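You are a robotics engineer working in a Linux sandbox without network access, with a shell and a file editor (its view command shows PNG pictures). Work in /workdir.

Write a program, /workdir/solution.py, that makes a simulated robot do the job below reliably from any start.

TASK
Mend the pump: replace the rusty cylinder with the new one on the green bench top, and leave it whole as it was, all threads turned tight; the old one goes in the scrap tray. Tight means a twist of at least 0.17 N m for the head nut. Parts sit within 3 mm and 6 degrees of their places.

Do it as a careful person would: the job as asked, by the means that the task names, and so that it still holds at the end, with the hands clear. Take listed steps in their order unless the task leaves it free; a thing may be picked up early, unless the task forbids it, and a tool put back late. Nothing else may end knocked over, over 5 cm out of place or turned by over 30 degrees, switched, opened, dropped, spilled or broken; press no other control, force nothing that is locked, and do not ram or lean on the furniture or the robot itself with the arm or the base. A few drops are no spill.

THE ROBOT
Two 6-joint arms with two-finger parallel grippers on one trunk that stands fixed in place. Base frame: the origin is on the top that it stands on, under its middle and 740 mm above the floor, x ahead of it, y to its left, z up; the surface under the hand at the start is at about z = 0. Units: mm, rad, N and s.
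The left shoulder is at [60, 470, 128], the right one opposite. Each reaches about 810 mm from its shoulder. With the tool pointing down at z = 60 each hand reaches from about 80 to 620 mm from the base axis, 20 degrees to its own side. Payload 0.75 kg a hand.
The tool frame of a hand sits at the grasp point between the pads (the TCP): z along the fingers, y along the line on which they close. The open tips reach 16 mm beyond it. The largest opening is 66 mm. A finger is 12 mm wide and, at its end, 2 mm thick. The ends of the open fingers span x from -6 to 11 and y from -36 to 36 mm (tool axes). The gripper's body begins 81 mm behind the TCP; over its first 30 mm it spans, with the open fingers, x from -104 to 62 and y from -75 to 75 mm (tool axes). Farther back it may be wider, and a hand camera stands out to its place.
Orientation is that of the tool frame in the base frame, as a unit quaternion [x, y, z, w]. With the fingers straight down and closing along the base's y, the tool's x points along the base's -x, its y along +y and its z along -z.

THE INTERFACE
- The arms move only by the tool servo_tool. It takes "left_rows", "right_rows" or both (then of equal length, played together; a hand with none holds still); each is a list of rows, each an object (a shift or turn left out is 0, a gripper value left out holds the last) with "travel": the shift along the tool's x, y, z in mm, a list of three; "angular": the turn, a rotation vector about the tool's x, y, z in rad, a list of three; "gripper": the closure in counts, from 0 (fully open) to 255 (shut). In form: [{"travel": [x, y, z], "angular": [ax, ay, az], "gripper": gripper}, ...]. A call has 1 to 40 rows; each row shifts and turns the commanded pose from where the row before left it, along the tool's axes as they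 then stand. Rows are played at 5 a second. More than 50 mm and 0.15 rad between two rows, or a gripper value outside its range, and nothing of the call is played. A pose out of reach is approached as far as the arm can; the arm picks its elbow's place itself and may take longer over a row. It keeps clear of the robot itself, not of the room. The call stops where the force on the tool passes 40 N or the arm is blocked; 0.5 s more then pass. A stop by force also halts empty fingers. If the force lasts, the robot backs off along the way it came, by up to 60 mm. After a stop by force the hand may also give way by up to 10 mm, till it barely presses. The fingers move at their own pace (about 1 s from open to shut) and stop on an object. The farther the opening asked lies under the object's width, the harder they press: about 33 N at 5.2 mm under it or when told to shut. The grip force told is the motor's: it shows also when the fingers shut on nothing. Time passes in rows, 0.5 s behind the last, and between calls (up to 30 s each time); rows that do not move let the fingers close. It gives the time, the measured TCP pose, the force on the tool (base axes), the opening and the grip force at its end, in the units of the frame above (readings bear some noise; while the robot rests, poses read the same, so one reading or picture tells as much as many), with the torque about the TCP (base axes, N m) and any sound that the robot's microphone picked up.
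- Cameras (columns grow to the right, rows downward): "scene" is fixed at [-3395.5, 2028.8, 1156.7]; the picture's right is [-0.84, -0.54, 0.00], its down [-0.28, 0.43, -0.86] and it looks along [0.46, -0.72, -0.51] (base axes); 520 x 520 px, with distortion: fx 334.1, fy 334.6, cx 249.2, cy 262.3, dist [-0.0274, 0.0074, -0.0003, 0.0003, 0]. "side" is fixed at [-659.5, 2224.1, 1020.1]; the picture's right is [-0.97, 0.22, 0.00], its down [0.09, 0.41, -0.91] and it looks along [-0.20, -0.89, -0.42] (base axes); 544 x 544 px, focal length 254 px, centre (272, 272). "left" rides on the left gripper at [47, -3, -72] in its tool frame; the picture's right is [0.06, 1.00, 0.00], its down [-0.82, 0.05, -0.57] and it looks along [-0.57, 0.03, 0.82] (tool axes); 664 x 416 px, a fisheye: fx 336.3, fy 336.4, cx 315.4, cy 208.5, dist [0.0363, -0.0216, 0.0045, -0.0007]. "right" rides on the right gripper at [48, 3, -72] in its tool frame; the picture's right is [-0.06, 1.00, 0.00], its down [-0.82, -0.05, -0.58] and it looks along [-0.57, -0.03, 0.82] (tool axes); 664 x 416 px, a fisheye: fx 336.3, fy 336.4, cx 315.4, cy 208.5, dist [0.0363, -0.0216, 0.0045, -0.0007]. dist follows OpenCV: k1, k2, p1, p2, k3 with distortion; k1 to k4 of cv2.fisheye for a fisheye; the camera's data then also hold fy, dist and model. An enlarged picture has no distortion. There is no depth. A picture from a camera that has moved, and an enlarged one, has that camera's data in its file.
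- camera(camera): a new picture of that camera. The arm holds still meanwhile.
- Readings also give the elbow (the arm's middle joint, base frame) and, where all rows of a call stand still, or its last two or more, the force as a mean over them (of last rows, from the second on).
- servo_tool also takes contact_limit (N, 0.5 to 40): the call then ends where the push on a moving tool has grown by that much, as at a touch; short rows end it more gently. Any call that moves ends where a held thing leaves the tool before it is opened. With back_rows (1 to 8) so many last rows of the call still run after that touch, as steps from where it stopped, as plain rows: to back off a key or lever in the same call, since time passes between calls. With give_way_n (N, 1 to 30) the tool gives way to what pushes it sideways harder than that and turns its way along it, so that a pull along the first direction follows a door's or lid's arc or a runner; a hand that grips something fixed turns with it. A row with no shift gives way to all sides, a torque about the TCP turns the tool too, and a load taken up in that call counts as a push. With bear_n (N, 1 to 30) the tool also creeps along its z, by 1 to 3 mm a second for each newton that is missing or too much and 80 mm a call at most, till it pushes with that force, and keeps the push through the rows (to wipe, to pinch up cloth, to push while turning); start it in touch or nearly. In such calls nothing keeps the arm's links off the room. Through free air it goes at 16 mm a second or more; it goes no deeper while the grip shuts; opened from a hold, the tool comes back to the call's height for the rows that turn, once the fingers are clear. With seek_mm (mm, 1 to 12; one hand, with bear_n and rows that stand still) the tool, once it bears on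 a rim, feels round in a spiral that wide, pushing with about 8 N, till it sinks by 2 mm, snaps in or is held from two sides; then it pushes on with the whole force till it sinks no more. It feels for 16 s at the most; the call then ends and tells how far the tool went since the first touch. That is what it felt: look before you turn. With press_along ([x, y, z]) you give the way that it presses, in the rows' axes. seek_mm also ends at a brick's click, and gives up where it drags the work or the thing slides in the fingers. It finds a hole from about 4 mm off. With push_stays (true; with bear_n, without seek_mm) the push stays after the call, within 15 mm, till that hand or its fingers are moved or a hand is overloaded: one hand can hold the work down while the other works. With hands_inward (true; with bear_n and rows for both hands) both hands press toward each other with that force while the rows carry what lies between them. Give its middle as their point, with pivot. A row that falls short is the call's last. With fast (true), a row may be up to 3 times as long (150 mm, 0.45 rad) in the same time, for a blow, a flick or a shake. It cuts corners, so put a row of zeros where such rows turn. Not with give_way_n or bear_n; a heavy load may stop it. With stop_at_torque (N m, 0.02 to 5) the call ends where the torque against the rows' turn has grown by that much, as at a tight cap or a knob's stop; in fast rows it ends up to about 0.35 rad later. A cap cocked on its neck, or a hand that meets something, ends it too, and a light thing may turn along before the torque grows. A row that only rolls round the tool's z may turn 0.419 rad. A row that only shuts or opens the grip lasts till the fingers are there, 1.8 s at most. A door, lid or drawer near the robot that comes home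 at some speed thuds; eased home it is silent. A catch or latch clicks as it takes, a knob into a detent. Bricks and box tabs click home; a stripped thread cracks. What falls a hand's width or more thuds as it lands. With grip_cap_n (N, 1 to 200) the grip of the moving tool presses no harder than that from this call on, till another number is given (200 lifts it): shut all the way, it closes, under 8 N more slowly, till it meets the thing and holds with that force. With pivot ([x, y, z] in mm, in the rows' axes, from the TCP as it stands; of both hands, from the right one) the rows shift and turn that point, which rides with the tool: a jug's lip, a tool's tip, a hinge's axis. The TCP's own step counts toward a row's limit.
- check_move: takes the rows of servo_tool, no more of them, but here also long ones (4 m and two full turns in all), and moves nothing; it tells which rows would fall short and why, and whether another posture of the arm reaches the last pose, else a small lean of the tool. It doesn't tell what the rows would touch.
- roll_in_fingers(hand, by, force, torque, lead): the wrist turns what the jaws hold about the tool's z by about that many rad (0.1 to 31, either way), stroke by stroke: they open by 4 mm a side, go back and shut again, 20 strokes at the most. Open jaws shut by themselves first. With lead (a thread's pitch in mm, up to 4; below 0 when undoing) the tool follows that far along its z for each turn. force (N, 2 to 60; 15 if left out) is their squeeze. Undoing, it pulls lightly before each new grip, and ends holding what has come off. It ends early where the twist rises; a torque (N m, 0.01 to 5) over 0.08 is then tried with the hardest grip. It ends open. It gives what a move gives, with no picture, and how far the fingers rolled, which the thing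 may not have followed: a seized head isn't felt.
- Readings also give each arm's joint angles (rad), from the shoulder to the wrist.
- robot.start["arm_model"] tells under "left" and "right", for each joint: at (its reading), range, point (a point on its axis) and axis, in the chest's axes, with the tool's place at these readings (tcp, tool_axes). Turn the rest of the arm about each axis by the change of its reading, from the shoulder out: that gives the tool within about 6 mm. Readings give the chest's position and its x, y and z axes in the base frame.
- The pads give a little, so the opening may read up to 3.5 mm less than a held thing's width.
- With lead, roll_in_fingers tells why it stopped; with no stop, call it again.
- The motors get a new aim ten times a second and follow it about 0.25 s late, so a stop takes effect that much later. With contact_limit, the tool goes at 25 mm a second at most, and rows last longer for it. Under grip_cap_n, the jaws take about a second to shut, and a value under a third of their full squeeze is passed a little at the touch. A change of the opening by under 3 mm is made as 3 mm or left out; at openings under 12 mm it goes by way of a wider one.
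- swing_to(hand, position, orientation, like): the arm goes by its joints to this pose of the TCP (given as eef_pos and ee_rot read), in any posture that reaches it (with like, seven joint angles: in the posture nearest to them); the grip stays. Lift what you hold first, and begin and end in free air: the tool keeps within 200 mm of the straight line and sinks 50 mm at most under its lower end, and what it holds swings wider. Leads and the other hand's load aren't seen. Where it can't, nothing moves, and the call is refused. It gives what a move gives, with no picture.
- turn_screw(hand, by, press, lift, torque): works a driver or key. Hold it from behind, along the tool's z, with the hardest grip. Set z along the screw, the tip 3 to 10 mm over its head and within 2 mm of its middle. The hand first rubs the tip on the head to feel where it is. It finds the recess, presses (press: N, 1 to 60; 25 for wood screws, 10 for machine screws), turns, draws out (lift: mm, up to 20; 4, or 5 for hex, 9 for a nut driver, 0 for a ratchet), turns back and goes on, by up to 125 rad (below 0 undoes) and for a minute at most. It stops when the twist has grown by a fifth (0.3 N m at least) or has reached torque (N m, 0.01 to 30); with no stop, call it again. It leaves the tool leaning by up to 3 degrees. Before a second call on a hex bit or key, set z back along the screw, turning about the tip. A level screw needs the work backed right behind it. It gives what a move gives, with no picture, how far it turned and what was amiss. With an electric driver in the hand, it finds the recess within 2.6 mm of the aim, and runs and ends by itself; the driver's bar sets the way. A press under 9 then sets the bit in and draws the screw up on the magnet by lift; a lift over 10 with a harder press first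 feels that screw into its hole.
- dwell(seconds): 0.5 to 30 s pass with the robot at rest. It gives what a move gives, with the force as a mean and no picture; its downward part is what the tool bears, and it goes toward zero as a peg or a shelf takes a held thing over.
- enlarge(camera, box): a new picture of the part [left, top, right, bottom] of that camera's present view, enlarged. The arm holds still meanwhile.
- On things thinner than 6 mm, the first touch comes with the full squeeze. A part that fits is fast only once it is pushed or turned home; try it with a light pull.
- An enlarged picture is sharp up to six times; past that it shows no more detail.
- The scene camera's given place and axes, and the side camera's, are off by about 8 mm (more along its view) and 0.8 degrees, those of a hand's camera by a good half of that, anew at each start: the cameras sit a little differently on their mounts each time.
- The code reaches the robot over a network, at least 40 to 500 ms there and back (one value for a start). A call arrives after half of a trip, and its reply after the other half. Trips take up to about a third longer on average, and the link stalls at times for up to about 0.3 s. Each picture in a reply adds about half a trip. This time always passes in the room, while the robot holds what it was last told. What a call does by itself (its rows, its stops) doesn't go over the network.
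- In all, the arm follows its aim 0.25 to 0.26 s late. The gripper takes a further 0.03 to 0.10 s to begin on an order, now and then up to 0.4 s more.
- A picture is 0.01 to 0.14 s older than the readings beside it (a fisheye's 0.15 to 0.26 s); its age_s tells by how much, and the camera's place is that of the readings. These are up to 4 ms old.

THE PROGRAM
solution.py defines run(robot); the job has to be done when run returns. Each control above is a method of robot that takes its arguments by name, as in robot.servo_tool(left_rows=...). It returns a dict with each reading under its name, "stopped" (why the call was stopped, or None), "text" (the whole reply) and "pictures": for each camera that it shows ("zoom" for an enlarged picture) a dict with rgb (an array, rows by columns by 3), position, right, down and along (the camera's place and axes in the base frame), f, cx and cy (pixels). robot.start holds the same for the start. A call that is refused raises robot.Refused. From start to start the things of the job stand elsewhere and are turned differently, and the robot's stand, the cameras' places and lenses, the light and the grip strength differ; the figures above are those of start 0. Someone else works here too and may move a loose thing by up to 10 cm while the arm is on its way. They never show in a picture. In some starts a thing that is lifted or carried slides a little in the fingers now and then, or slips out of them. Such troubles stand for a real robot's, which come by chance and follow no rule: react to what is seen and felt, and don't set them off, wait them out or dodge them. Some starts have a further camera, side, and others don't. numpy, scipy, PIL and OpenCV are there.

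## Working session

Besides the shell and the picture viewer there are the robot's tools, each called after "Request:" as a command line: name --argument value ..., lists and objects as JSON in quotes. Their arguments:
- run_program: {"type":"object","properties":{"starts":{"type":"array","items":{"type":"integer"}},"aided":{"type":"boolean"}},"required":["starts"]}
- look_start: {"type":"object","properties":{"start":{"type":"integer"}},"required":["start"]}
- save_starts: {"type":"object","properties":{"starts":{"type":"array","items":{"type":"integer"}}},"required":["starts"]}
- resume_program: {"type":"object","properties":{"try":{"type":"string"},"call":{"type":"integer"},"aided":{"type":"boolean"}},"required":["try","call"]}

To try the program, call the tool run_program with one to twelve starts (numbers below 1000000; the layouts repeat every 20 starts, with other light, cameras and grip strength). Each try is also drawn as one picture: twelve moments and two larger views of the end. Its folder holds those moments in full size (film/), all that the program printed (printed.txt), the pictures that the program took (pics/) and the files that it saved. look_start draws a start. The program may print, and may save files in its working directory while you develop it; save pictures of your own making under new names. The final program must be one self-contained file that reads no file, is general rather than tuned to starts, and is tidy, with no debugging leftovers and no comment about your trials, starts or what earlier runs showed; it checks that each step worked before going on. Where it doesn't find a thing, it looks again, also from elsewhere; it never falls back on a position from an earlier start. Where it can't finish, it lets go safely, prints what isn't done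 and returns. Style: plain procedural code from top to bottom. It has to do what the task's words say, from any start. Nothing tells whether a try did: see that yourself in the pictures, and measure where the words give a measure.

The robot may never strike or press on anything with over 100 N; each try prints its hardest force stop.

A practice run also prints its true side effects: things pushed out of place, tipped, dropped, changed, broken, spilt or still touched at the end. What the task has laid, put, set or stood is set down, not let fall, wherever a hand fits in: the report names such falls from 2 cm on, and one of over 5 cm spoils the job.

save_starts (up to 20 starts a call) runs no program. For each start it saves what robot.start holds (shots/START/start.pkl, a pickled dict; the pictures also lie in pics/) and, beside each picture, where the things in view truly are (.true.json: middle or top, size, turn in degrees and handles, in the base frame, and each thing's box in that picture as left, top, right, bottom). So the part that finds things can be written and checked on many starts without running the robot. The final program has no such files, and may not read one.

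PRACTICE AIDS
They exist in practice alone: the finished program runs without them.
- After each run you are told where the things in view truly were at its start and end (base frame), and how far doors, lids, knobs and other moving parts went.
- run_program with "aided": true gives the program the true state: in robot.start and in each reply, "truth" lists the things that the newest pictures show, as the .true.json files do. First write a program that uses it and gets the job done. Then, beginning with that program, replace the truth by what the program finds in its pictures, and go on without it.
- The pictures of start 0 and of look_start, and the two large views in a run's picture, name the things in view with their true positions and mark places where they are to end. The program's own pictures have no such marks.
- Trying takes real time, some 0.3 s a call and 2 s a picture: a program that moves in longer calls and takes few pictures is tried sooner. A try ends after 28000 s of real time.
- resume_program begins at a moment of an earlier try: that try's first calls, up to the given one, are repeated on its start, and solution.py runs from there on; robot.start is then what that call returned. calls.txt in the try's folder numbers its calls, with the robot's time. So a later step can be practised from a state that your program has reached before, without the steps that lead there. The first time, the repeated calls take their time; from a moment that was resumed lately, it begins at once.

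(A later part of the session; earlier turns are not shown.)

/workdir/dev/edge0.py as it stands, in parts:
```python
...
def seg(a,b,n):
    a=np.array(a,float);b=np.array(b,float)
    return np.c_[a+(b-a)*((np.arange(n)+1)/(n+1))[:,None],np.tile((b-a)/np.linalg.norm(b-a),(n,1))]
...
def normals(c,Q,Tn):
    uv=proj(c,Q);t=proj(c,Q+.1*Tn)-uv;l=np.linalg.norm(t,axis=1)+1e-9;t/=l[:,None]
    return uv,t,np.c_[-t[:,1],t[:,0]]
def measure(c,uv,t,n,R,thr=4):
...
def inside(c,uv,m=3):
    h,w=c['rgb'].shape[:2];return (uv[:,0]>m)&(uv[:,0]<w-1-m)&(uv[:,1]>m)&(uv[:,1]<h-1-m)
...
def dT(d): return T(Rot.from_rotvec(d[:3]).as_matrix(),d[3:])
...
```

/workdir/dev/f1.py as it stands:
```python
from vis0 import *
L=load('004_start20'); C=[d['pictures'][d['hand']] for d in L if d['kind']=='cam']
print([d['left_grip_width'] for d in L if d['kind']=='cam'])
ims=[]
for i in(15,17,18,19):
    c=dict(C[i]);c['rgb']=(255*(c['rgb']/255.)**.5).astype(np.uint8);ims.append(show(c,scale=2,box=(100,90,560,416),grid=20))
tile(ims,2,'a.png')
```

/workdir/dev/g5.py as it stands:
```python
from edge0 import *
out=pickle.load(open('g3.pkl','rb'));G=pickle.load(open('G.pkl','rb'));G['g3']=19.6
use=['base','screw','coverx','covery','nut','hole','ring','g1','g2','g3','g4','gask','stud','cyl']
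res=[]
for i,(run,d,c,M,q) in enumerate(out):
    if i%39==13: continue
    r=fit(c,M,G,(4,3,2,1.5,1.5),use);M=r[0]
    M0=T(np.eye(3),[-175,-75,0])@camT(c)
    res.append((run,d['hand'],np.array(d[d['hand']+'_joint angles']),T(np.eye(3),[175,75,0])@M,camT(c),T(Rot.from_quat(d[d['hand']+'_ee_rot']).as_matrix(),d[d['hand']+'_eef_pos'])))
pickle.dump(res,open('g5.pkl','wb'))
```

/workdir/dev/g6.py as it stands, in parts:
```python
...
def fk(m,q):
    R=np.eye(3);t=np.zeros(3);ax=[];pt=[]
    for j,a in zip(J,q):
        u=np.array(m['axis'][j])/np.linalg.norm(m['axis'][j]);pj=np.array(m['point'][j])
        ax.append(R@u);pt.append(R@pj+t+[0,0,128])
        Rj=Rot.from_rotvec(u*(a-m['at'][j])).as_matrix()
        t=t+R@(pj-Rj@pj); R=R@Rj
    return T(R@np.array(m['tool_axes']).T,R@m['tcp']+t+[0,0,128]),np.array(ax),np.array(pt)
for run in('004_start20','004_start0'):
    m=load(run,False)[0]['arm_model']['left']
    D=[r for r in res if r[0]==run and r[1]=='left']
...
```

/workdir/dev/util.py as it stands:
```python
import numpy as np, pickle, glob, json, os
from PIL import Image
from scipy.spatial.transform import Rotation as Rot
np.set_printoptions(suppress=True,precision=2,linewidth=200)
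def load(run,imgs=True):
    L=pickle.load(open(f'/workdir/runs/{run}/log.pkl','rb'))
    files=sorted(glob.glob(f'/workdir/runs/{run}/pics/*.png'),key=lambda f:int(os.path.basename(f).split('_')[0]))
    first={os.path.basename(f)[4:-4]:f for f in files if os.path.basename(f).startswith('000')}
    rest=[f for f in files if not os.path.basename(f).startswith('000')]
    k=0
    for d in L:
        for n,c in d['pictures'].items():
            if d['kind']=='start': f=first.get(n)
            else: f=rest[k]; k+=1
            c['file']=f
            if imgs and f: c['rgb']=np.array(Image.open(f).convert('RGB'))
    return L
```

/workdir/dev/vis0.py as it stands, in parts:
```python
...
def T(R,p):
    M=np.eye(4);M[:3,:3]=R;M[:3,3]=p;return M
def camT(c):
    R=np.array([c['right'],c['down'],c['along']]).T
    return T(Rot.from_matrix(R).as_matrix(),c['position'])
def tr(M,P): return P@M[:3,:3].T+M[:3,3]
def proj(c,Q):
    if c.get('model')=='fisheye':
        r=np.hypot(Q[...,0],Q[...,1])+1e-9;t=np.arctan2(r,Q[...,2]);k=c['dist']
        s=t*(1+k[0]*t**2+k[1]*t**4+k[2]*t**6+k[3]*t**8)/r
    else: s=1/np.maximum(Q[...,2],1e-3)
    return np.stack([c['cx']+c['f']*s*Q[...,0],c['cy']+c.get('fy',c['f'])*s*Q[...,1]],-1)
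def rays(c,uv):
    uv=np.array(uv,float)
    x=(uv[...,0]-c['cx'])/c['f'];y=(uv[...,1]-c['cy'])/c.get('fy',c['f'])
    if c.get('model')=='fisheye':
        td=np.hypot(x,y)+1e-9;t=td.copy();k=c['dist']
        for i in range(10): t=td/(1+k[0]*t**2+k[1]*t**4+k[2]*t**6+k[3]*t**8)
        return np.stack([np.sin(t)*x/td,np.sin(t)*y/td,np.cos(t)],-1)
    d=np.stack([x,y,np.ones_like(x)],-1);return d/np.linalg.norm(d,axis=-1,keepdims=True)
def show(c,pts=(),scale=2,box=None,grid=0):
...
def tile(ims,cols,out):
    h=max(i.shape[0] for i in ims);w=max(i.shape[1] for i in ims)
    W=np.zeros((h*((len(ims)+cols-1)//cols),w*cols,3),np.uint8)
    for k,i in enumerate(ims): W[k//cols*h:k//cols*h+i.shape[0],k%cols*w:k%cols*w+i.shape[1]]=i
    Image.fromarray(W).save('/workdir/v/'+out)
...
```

View /workdir/v/a.png

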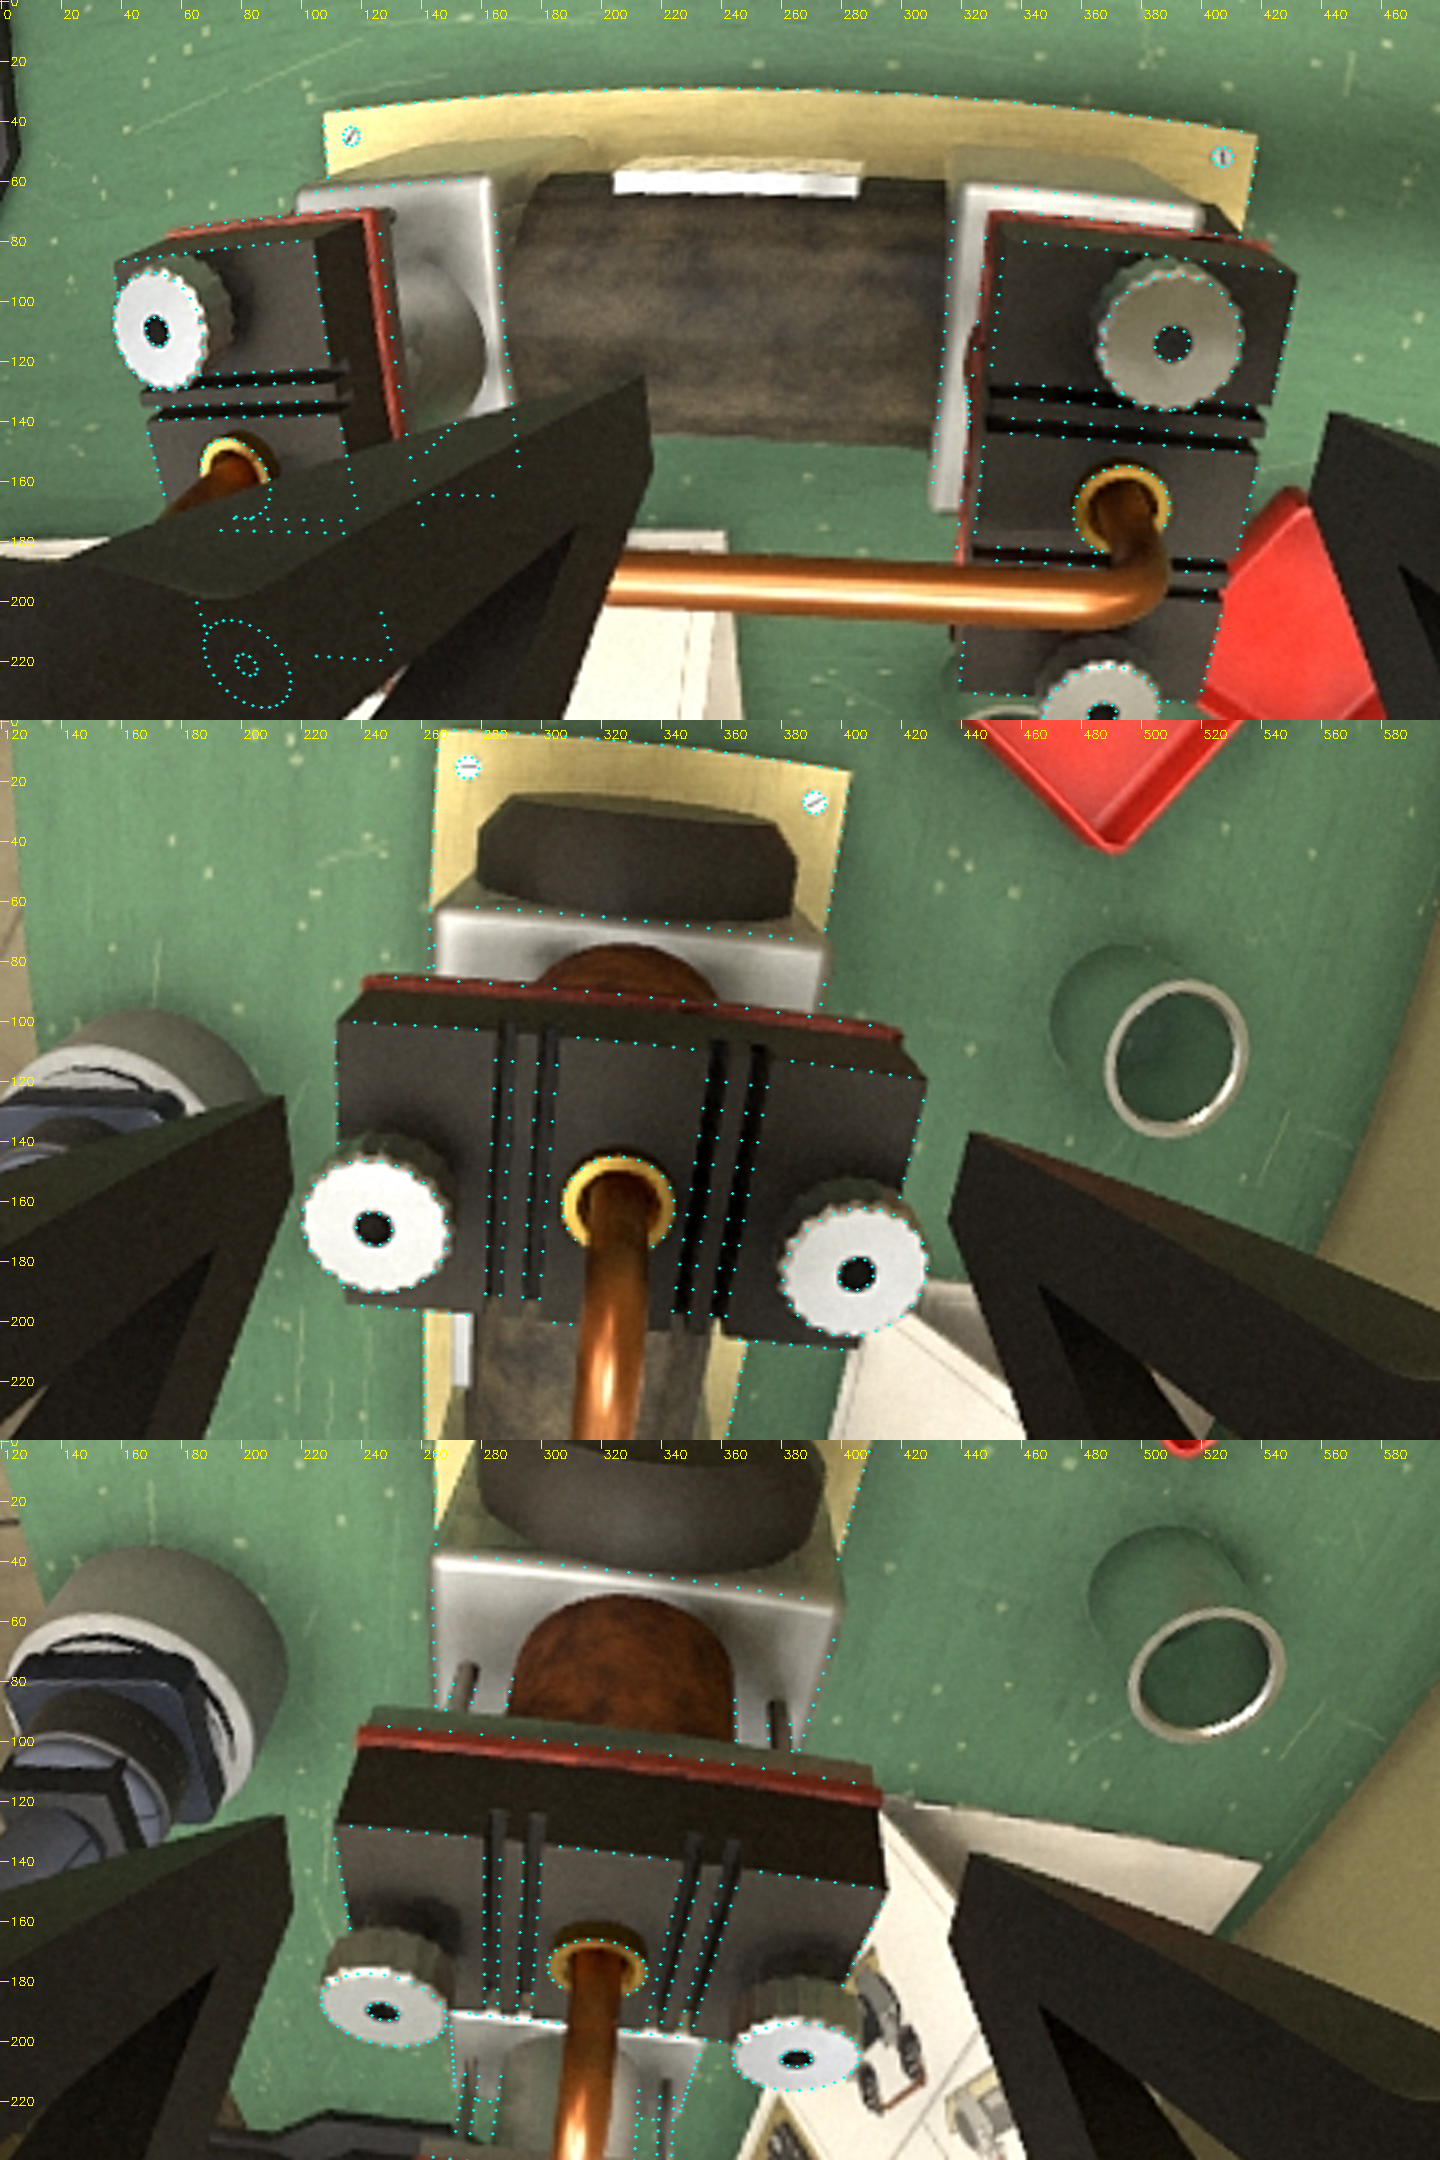

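```bash
cd /workdir/dev; python3 - <<'E'
import re
s=open('util.py').read()
s=s.replace("    k=0\n    for d in L:\n","    k=0;last={}\n    for d in L:\n        for a,b in last.items(): d.setdefault(a,b)\n        last={a:b for a,b in d.items() if a.startswith(('left_','right_'))}\n")
open('util.py','w').write(s)
E
sed -i "s/^res=\[\]/res=[];DD=[d for run in('004_start20','004_start0') for d in load(run,False) if d['kind']=='cam']/; s/    if i%39==13: continue/    d=DD[i]\n    if i%39==13: continue/" g5.py; python3 g5.py; python3 g6.py; python3 f1.py
```

```text
004_start20 0 [-26.24  -0.06  -0.41  45.88  30.46   7.84] [-0.22  0.37  0.3 ] [-4.52  2.73  2.83] [0. 0. 0. 0. 0. 0.] rms [0.69 0.36 0.33 0.13 0.11 0.07]
004_start20 1 [-26.23   3.68  29.38  45.71  28.38   7.7 ] [-0.22  0.35  0.29] [-4.63  3.05  2.32] [-0.   -0.82 -7.34 -0.68 -4.72 -0.25] rms [0.62 0.37 0.34 0.13 0.12 0.08]
[[-0.16  0.35 -0.06 -0.02  0.   -0.02  0.    5.79  3.52  0.    0.    0.  ]
 [-0.89  0.28 -0.56 -0.12 -0.03 -0.04  0.    6.62  3.51  0.    0.01  0.  ]
 [ 0.14  1.3  -0.46 -0.11 -0.14  0.01  0.    4.92  3.66  0.   -0.01 -0.  ]
 [ 0.53 -0.44  0.08  0.02  0.22 -0.06  0.    5.86  3.67  0.    0.01  0.  ]
 [-0.16 -0.13  0.51  0.02 -0.1  -0.16  0.    5.26  3.62  0.01 -0.01 -0.  ]
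 [ 0.07 -0.24  0.37  0.03 -0.15  0.05  0.    4.49  3.64  0.   -0.01 -0.  ]
 [-0.73  0.22 -0.34  0.04 -0.1   0.01  0.    5.38  3.69  0.    0.   -0.  ]
 [-0.57  0.32  0.11  0.01 -0.16  0.02  0.    5.57  3.62  0.    0.01 -0.  ]
 [-0.47  0.33 -0.23 -0.09 -0.14 -0.06  0.    6.17  3.57  0.    0.01 -0.  ]
 [-0.63  0.3  -0.38 -0.01 -0.01  0.06  0.    5.01  3.72  0.22  0.04 -0.  ]
 [-0.65 -0.2   0.49  0.07 -0.16  0.05  0.    5.29  3.56 -0.19 -0.07  0.  ]
 [ 0.51  0.83  0.15 -0.03  0.29  0.03  0.    3.22  4.04 -0.16  0.3   0.  ]
 [ 2.69  0.71 -1.18 -0.69  0.38 -0.35  0.    1.8   4.07 -0.39  0.27  0.  ]
 [ 0.2   0.03  0.57 -0.06 -0.15  0.03  0.    3.55  3.65  0.    0.01  0.  ]
 [-0.24  0.25 -0.04  0.04  0.01 -0.13  0.    5.73  3.53  0.    0.01  0.  ]
 [-0.34  0.4   0.04 -0.04  0.07 -0.02  0.    5.74  3.53  0.01  0.    0.  ]
 [-0.41 -0.01 -0.18  0.    0.01 -0.    0.    5.76  3.52  0.    0.    0.  ]
 [-0.19 -0.01 -0.21  0.05  0.05 -0.07  0.    5.77  3.53  0.01  0.01  0.  ]
 [-0.24  0.17 -0.27  0.02 -0.02 -0.06  0.    5.76  3.53  0.01  0.    0.  ]
 [-0.21  0.1  -0.24  0.06 -0.05 -0.01  0.    5.78  3.53  0.    0.    0.  ]
 [ 0.27 -0.13  0.16 -0.03  0.01 -0.02  0.    5.72  3.65  0.02 -0.02 -0.  ]
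 [ 0.26 -0.15 -0.12  0.02 -0.01 -0.03  0.    5.58  3.68  0.02 -0.01  0.  ]
 [ 0.76 -0.37  0.04 -0.04  0.14 -0.    0.    5.69  3.64  0.   -0.04 -0.  ]
 [ 0.23 -0.13 -0.23  0.06  0.01 -0.06  0.    5.69  3.61  0.02 -0.01  0.  ]
 [ 0.02 -0.14 -0.2  -0.02  0.01  0.06  0.    5.64  3.65 -0.   -0.02 -0.  ]
 [ 0.54 -0.36  0.13  0.01  0.14 -0.03  0.    5.56  3.68  0.   -0.   -0.  ]
 [ 0.02 -0.2   0.02  0.   -0.11  0.07  0.    5.6   3.67  0.02 -0.01  0.  ]
 [ 0.28 -0.17  0.25  0.01 -0.01  0.06  0.    5.59  3.66 -0.   -0.01 -0.  ]
 [ 0.04 -0.31 -0.05  0.02 -0.01  0.02  0.    5.59  3.68  0.01 -0.01  0.  ]
 [ 0.37  0.04  0.22 -0.03  0.09  0.1   0.    5.6   3.69  0.   -0.    0.  ]
 [ 0.46 -0.2   0.04  0.07 -0.02 -0.06  0.    5.58  3.67 -0.01 -0.   -0.  ]
 [ 0.09 -0.15  0.1  -0.02  0.06  0.06  0.    5.58  3.68  0.01 -0.01 -0.  ]
 [ 0.07 -0.25  0.22  0.01 -0.    0.06  0.    5.55  3.67  0.   -0.01 -0.  ]]
004_start0 0 [-25.5   -0.92   3.61  45.77  27.14  14.24] [0.08 0.3  0.2 ] [-2.29  0.08 -2.65] [0. 0. 0. 0. 0. 0.] rms [0.47 0.26 0.39 0.15 0.12 0.1 ]
004_start0 1 [-25.38   2.04  30.91  45.2   24.1   13.94] [0.11 0.29 0.2 ] [-2.34  0.5  -3.35] [ -0.    -0.69  -6.45 -15.21  -1.67   0.2 ] rms [0.48 0.26 0.4  0.13 0.11 0.07]
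[66.0, 66.0, 66.0, 66.0, 66.0, 66.0, 66.0, 66.0, 66.0, 66.0, 66.0, 66.0, 66.0, 66.0, 66.0, 66.0, 49.0, 33.0, 16.1, 0.0, 66.0, 66.0, 66.0, 66.0, 66.0, 66.0, 66.0, 66.0, 66.0, 66.0, 66.0, 66.0, 66.0, 66.0, 66.0, 66.0, 66.0, 66.0, 66.0]
```

View /workdir/v/a.png

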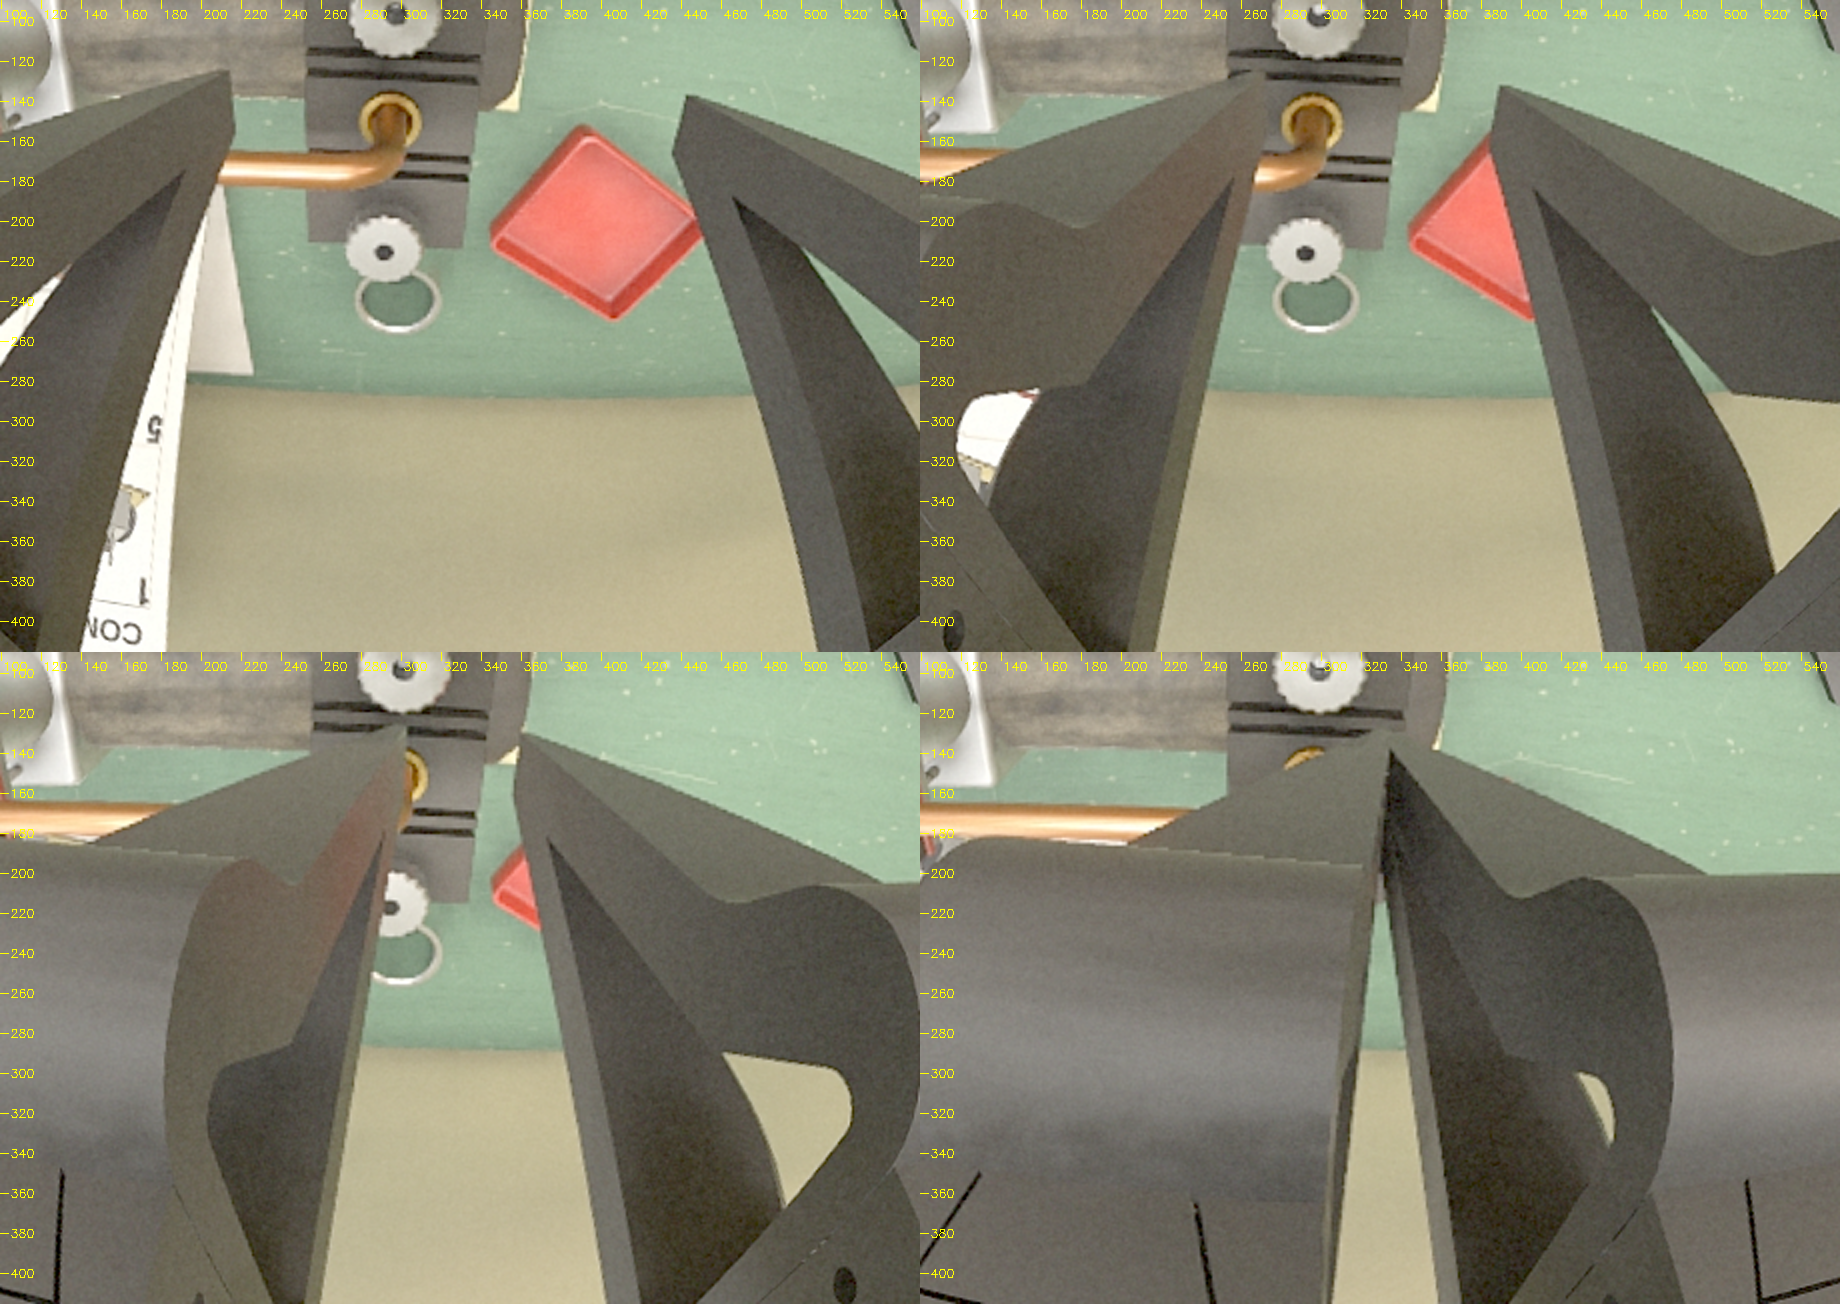

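```bash
cd /workdir/dev; cat > f2.py <<'E'
from edge0 import *
L=load('004_start20'); D=[d for d in L if d['kind']=='cam']
d=D[15];c=d['pictures']['left']
F=T(Rot.from_quat(d['left_ee_rot']).as_matrix(),d['left_eef_pos'])
X=np.linalg.inv(F)@camT(c);print(X)
X=X@dT(np.r_[np.radians([-.22,.37,.3]),-4.52,2.73,2.83]);print(X)
for s,pts in((-1,[(214,124.5),(217,156),(203,200),(172,300),(139,415),(120,169),(100,181),(192,175)]),(1,[(443,137),(436,167),(446,200),(476,300),(509,415),(560,200),(466,188)])):
    for p in pts:
        r=X[:3,:3]@rays(c,p);print(s,p,X[:3,3]+r*(s*33-X[1,3])/r[1])
E
python3 f2.py; python3 - <<'E'
import sys; sys.path.insert(0,'/workdir/dev')
from vis0 import *
L=load('004_start20'); C=[d['pictures'][d['hand']] for d in L if d['kind']=='cam']
ims=[]
for i,b in((5,(170,110,250,190)),(15,(410,120,490,200))):
    c=dict(C[i]);c['rgb']=(255*(c['rgb']/255.)**.5).astype(np.uint8);ims.append(show(c,scale=8,box=b,grid=10))
tile(ims,2,'a.png')
E
```

```text
[[  0.06  -0.81  -0.58  48.16]
 [  1.     0.05   0.04  -3.27]
 [ -0.    -0.58   0.82 -71.87]
 [  0.     0.     0.     1.  ]]
[[  0.06  -0.81  -0.58  44.02]
 [  1.     0.04   0.05  -7.53]
 [ -0.01  -0.58   0.81 -71.12]
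 [  0.     0.     0.     1.  ]]
-1 (214, 124.5) [  9.2 -33.   16.4]
-1 (217, 156) [ -0.97 -33.    16.74]
-1 (203, 200) [ -4.94 -33.    -0.7 ]
-1 (172, 300) [ -9.51 -33.   -30.21]
-1 (139, 415) [-10.77 -33.   -54.86]
-1 (120, 169) [ 22.66 -33.   -33.72]
-1 (100, 181) [ 23.88 -33.   -38.93]
-1 (192, 175) [  5.48 -33.    -5.77]
1 (443, 137) [ 9.65 33.   16.19]
1 (436, 167) [-0.14 33.   15.64]
1 (446, 200) [-3.88 33.    3.19]
1 (476, 300) [-10.8   33.   -27.08]
1 (509, 415) [-13.91  33.   -54.17]
1 (560, 200) [ 21.89  33.   -34.69]
1 (466, 188) [ 5.25 33.   -4.95]
```

View /workdir/v/a.png

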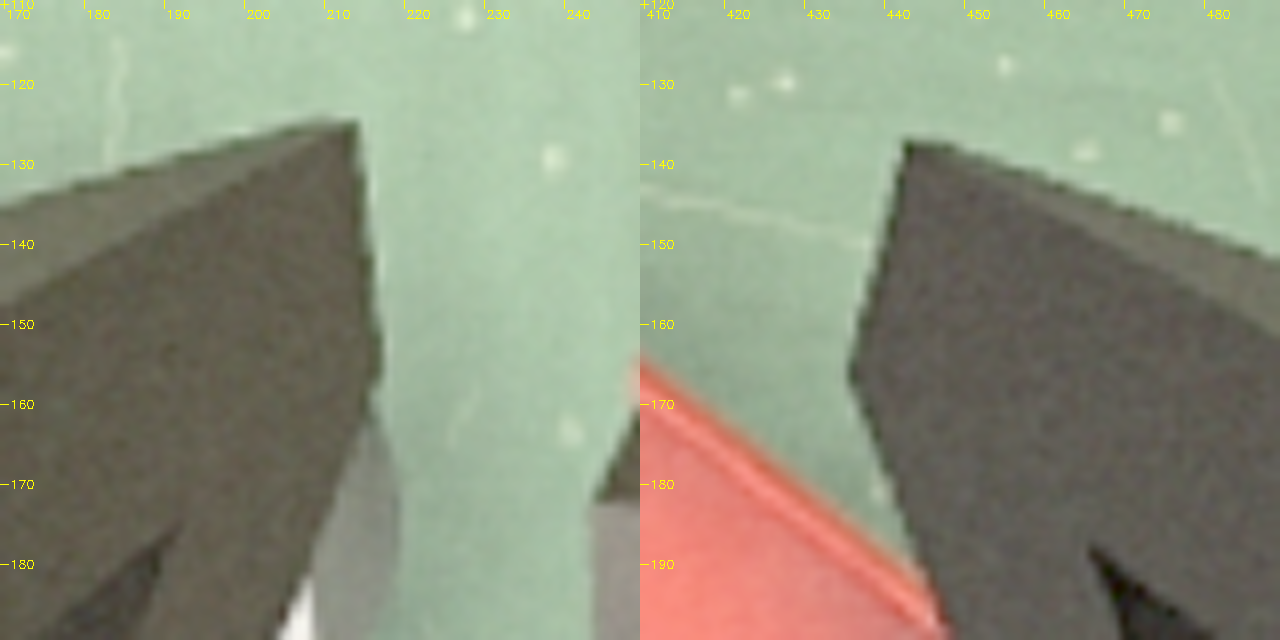

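```bash
cd /workdir/dev; cat > f3.py <<'E'
from edge0 import *
V=[]
for run,dx in(('004_start20',[-.22,.37,.3,-4.52,2.73,2.83]),('004_start0',[.08,.3,.2,-2.29,.08,-2.65])):
    L=load(run); D=[d for d in L if d['kind']=='cam']
    d=D[0];F=T(Rot.from_quat(d['left_ee_rot']).as_matrix(),d['left_eef_pos'])
    X=np.linalg.inv(F)@camT(d['pictures']['left']);print(X[:3,3])
    X=X@dT(np.r_[np.radians(dx[:3]),dx[3:]]);print(X[:3,3])
    for i in(0,3,4,5,15,16,17,18): V.append((len(V)//8,X,D[i]['pictures']['left'],D[i]['left_grip_width']))
def model(g,w):
    xa,xb,y0,xc,yc,xa2,xd,yd,ya=g;E=[]
    for s in(-1,1):
        h=w/2
        E+=[seg((xa,s*(h+ya),16),(xb,s*(h+y0),16),8)[1:-1],seg((xb,s*(h+y0),16),(xc,s*(h+yc),-45),30),seg((xa2,s*(h+2),16),(xd,s*(h+yd),-20),16)]
    return np.vstack(E)
x=np.r_[9.4,-.5,0,-14,5,9.4,18,16,0,np.zeros(12)]
def pose(x,k,X): return dT(x[9+6*k:15+6*k])@X
for R in(8,6,4,3,2,2):
    C=[]
    for k,X,c,w in V:
        E=model(x[:9],w);Mi=np.linalg.inv(pose(x,k,X));uv,t,n=normals(c,tr(Mi,E[:,:3]),E[:,3:]@Mi[:3,:3].T)
        off,ok,st=measure(c,uv,t,n,R,8);ok&=inside(c,uv);C.append((ok,n,(uv*n).sum(1)+off))
    def f(x):
        r=[((proj(c,tr(np.linalg.inv(pose(x,k,X)),model(x[:9],w)[:,:3]))*n).sum(1)-tg)[ok] for (k,X,c,w),(ok,n,tg) in zip(V,C)]
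        return np.concatenate(r+[x[9:].reshape(2,6).ravel()*np.tile([300,300,300,1,.3,.05],2)])
    s=least_squares(f,x,loss='cauchy',f_scale=R/4,x_scale='jac');x=s.x;print(x[:9],np.degrees(x[9:12]),x[12:15],np.degrees(x[15:18]),x[18:],np.median(np.abs(s.fun)))
ims=[]
for i in(4,6,7,12):
    k,X,c,w=V[i];c=dict(c);c['rgb']=(255*(c['rgb']/255.)**.5).astype(np.uint8)
    ims.append(show(c,[(proj(c,tr(np.linalg.inv(pose(x,k,X)),model(x[:9],w)[:,:3])),(255,0,0))],scale=2,box=(100,90,560,416)))
tile(ims,2,'a.png')
E
python3 f3.py
```

```text
[ 47.37  -2.23 -72.37]
[ 43.24  -6.51 -71.62]
[ 48.34  -2.79 -72.3 ]
[ 49.66  -5.16 -74.51]
[ -4.41  -0.93  -0.2  -22.12   6.03   8.75  16.12  17.89  -0.03] [ 0.05 -0.03  0.23] [ 0.01 -0.88 -0.06] [-0.04  0.04 -0.16] [-0.01 -0.87  1.08] 0.13926500826209676
[ -3.03  -1.15  -0.19 -23.57   6.24   8.97  16.14  18.13   0.85] [-0.11 -0.03  0.22] [-0.   -0.95  0.79] [-0.07  0.05 -0.08] [ 0.02 -0.87  1.96] 0.132855848042567
[  3.56  -1.86   0.08 -23.84   6.28   9.28  16.3   18.72  -2.93] [-0.13 -0.02  0.23] [-0.   -0.94  1.77] [-0.11  0.03 -0.08] [ 0.   -0.86  2.97] 0.10933750143914445
[  6.54  -1.82   0.06 -23.7    6.24   9.2   16.26  18.56  -3.31] [-0.13 -0.03  0.23] [-0.   -0.94  1.53] [-0.12  0.03 -0.09] [ 0.   -0.86  2.7 ] 0.10801966174774691
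[ -2.09  -1.52  -0.02 -23.44   6.16   8.96  16.15  18.11   1.41] [-0.12 -0.04  0.24] [-0.01 -0.94  0.79] [-0.11  0.05 -0.07] [ 0.01 -0.85  1.96] 0.10816899346716013
[ -4.68  -1.63   0.02 -23.58   6.2    9.05  16.19  18.32   5.38] [-0.13 -0.02  0.24] [-0.   -0.94  1.08] [-0.12  0.03 -0.07] [ 0.   -0.85  2.28] 0.10027521355857516
```

View /workdir/v/a.png

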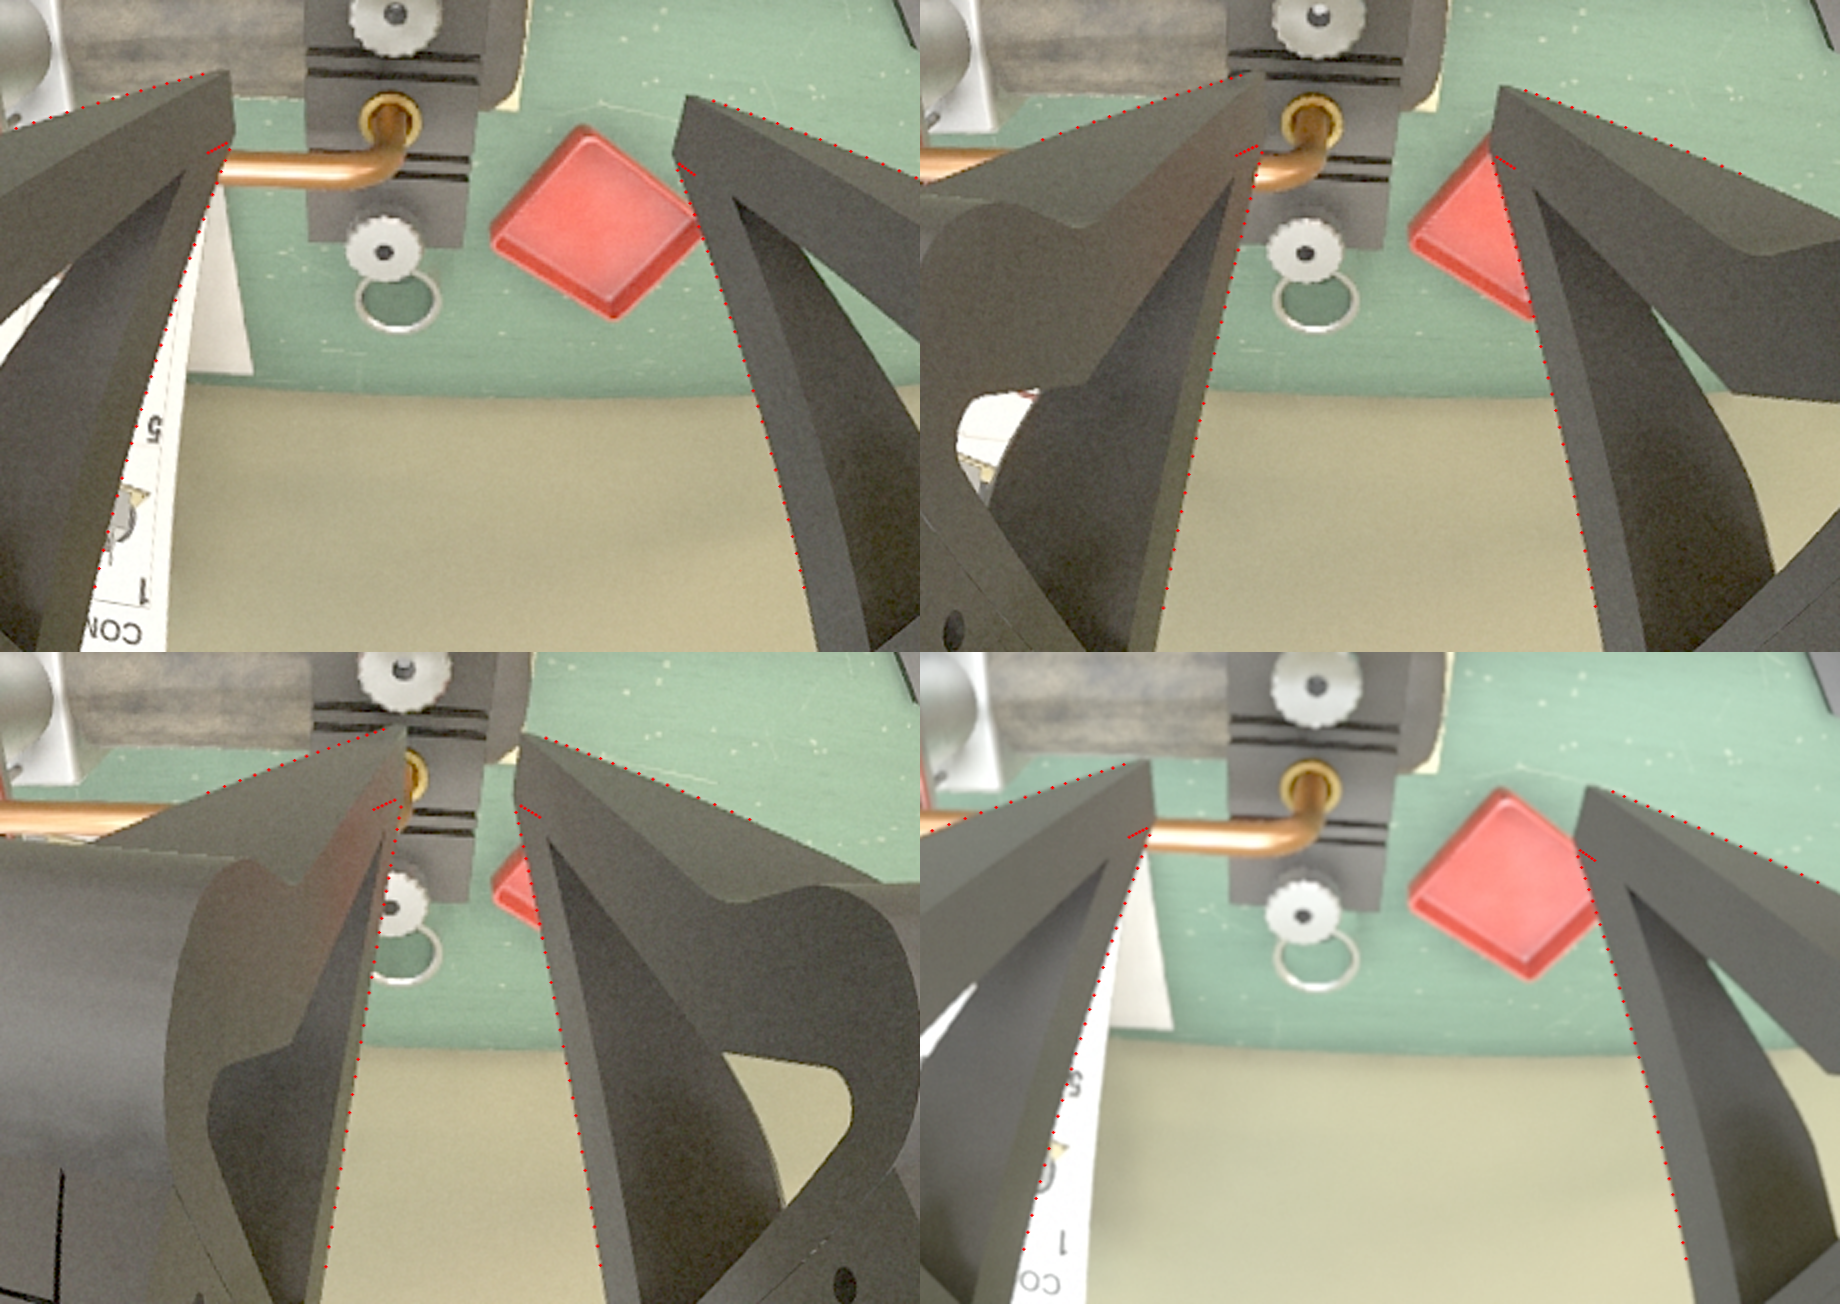

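```bash
cd /workdir/dev; python3 - <<'E'
s=open('f3.py').read()
s=s.replace("xa,xb,y0,xc,yc,xa2,xd,yd,ya=g;E=[]","za,xb,y0,xc,yc,xa2,xd,yd,ya=g;E=[];xa=xa2")
s=s.replace("seg((xa,s*(h+ya),16),(xb,s*(h+y0),16),8)[1:-1]","seg((xa,s*(h+y0),16),(xb,s*(h+y0),16),10)[1:-1]")
s=s.replace("x=np.r_[9.4,-.5,0,-14,5,9.4,18,16,0,np.zeros(12)]","x=np.r_[16,-1.2,0,-23.5,6.2,9,16.2,18.2,0,0,0,0,0,-.9,0,0,0,0,0,-.9,1.2]").replace("(8,6,4,3,2,2)","(4,3,2,2)")
s=s.replace("return np.concatenate(r+[","return np.concatenate(r+[[x[0]-16,x[8]],")
open('f3.py','w').write(s)
E
python3 f3.py
```

```text
[ 47.37  -2.23 -72.37]
[ 43.24  -6.51 -71.62]
[ 48.34  -2.79 -72.3 ]
[ 49.66  -5.16 -74.51]
[ 16.    -1.14  -0.14 -23.15   6.09   8.66  16.03  17.48   0.  ] [-0.13 -0.06  0.21] [-0.03 -0.94 -0.07] [-0.12  0.06 -0.08] [ 0.03 -0.86  1.02] 0.10661407046819704
[ 16.    -1.16  -0.13 -23.12   6.08   8.66  16.    17.55  -0.  ] [-0.12 -0.07  0.23] [-0.02 -0.94 -0.1 ] [-0.11  0.06 -0.08] [ 0.02 -0.86  0.99] 0.101072953044536
[ 16.    -1.17  -0.12 -23.1    6.07   8.65  16.    17.53   0.  ] [-0.12 -0.08  0.23] [-0.02 -0.94 -0.1 ] [-0.11  0.05 -0.08] [ 0.02 -0.86  0.98] 0.09793953923480103
[ 16.    -1.17  -0.12 -23.1    6.07   8.65  16.    17.53   0.  ] [-0.12 -0.07  0.23] [-0.02 -0.94 -0.1 ] [-0.11  0.05 -0.07] [ 0.02 -0.85  0.98] 0.09663135987699434
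```

```bash
cd /workdir/dev; cat > k2.py <<'E'
from edge0 import *
import matplotlib; matplotlib.use('Agg'); import matplotlib.pyplot as plt
exec(open('g6.py').read().split('for run in')[0])
fig,A=plt.subplots(2,6,figsize=(20,7))
for ri,run in enumerate(('004_start0','004_start20')):
    L=load(run,False); M=L[0]['arm_model']
    S=[];Tq=[]
    for d in L:
        if d['kind']!='go' or d['hand']!='left':continue
        h=d['hand']; q=np.array(d[h+'_joint angles'])[J]
        def f(q):
            F=fk(M[h],q)[0];return np.r_[F[:3,3]-d['cmd'][0],200*Rot.from_matrix(F[:3,:3]@d['cmd'][1].T).as_rotvec()]
        qc=least_squares(f,q).x
        F,ax,pt=fk(M[h],q)
        tq=np.cross(ax,(F[:3,3]-pt)/1000)@d[h+'_ft_force']+ax@d[h+'_ft_torque']
        S.append((qc-q)*1000);Tq.append(tq)
    S=np.array(S);Tq=np.array(Tq)
    for j in range(6):
        A[ri,j].plot(S[:,j],Tq[:,j],'.');p=np.polyfit(Tq[:,j],S[:,j],1);print(j,p,np.std(np.polyval(p,Tq[:,j])-S[:,j]))
plt.tight_layout();plt.savefig('../v/a.png',dpi=80)
E
python3 k2.py
```

```text
Traceback (most recent call last):
  File "/workdir/dev/k2.py", line 2, in <module>
    import matplotlib; matplotlib.use('Agg'); import matplotlib.pyplot as plt
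    ^^^^^^^^^^^^^^^^^
ModuleNotFoundError: No module named 'matplotlib'
```

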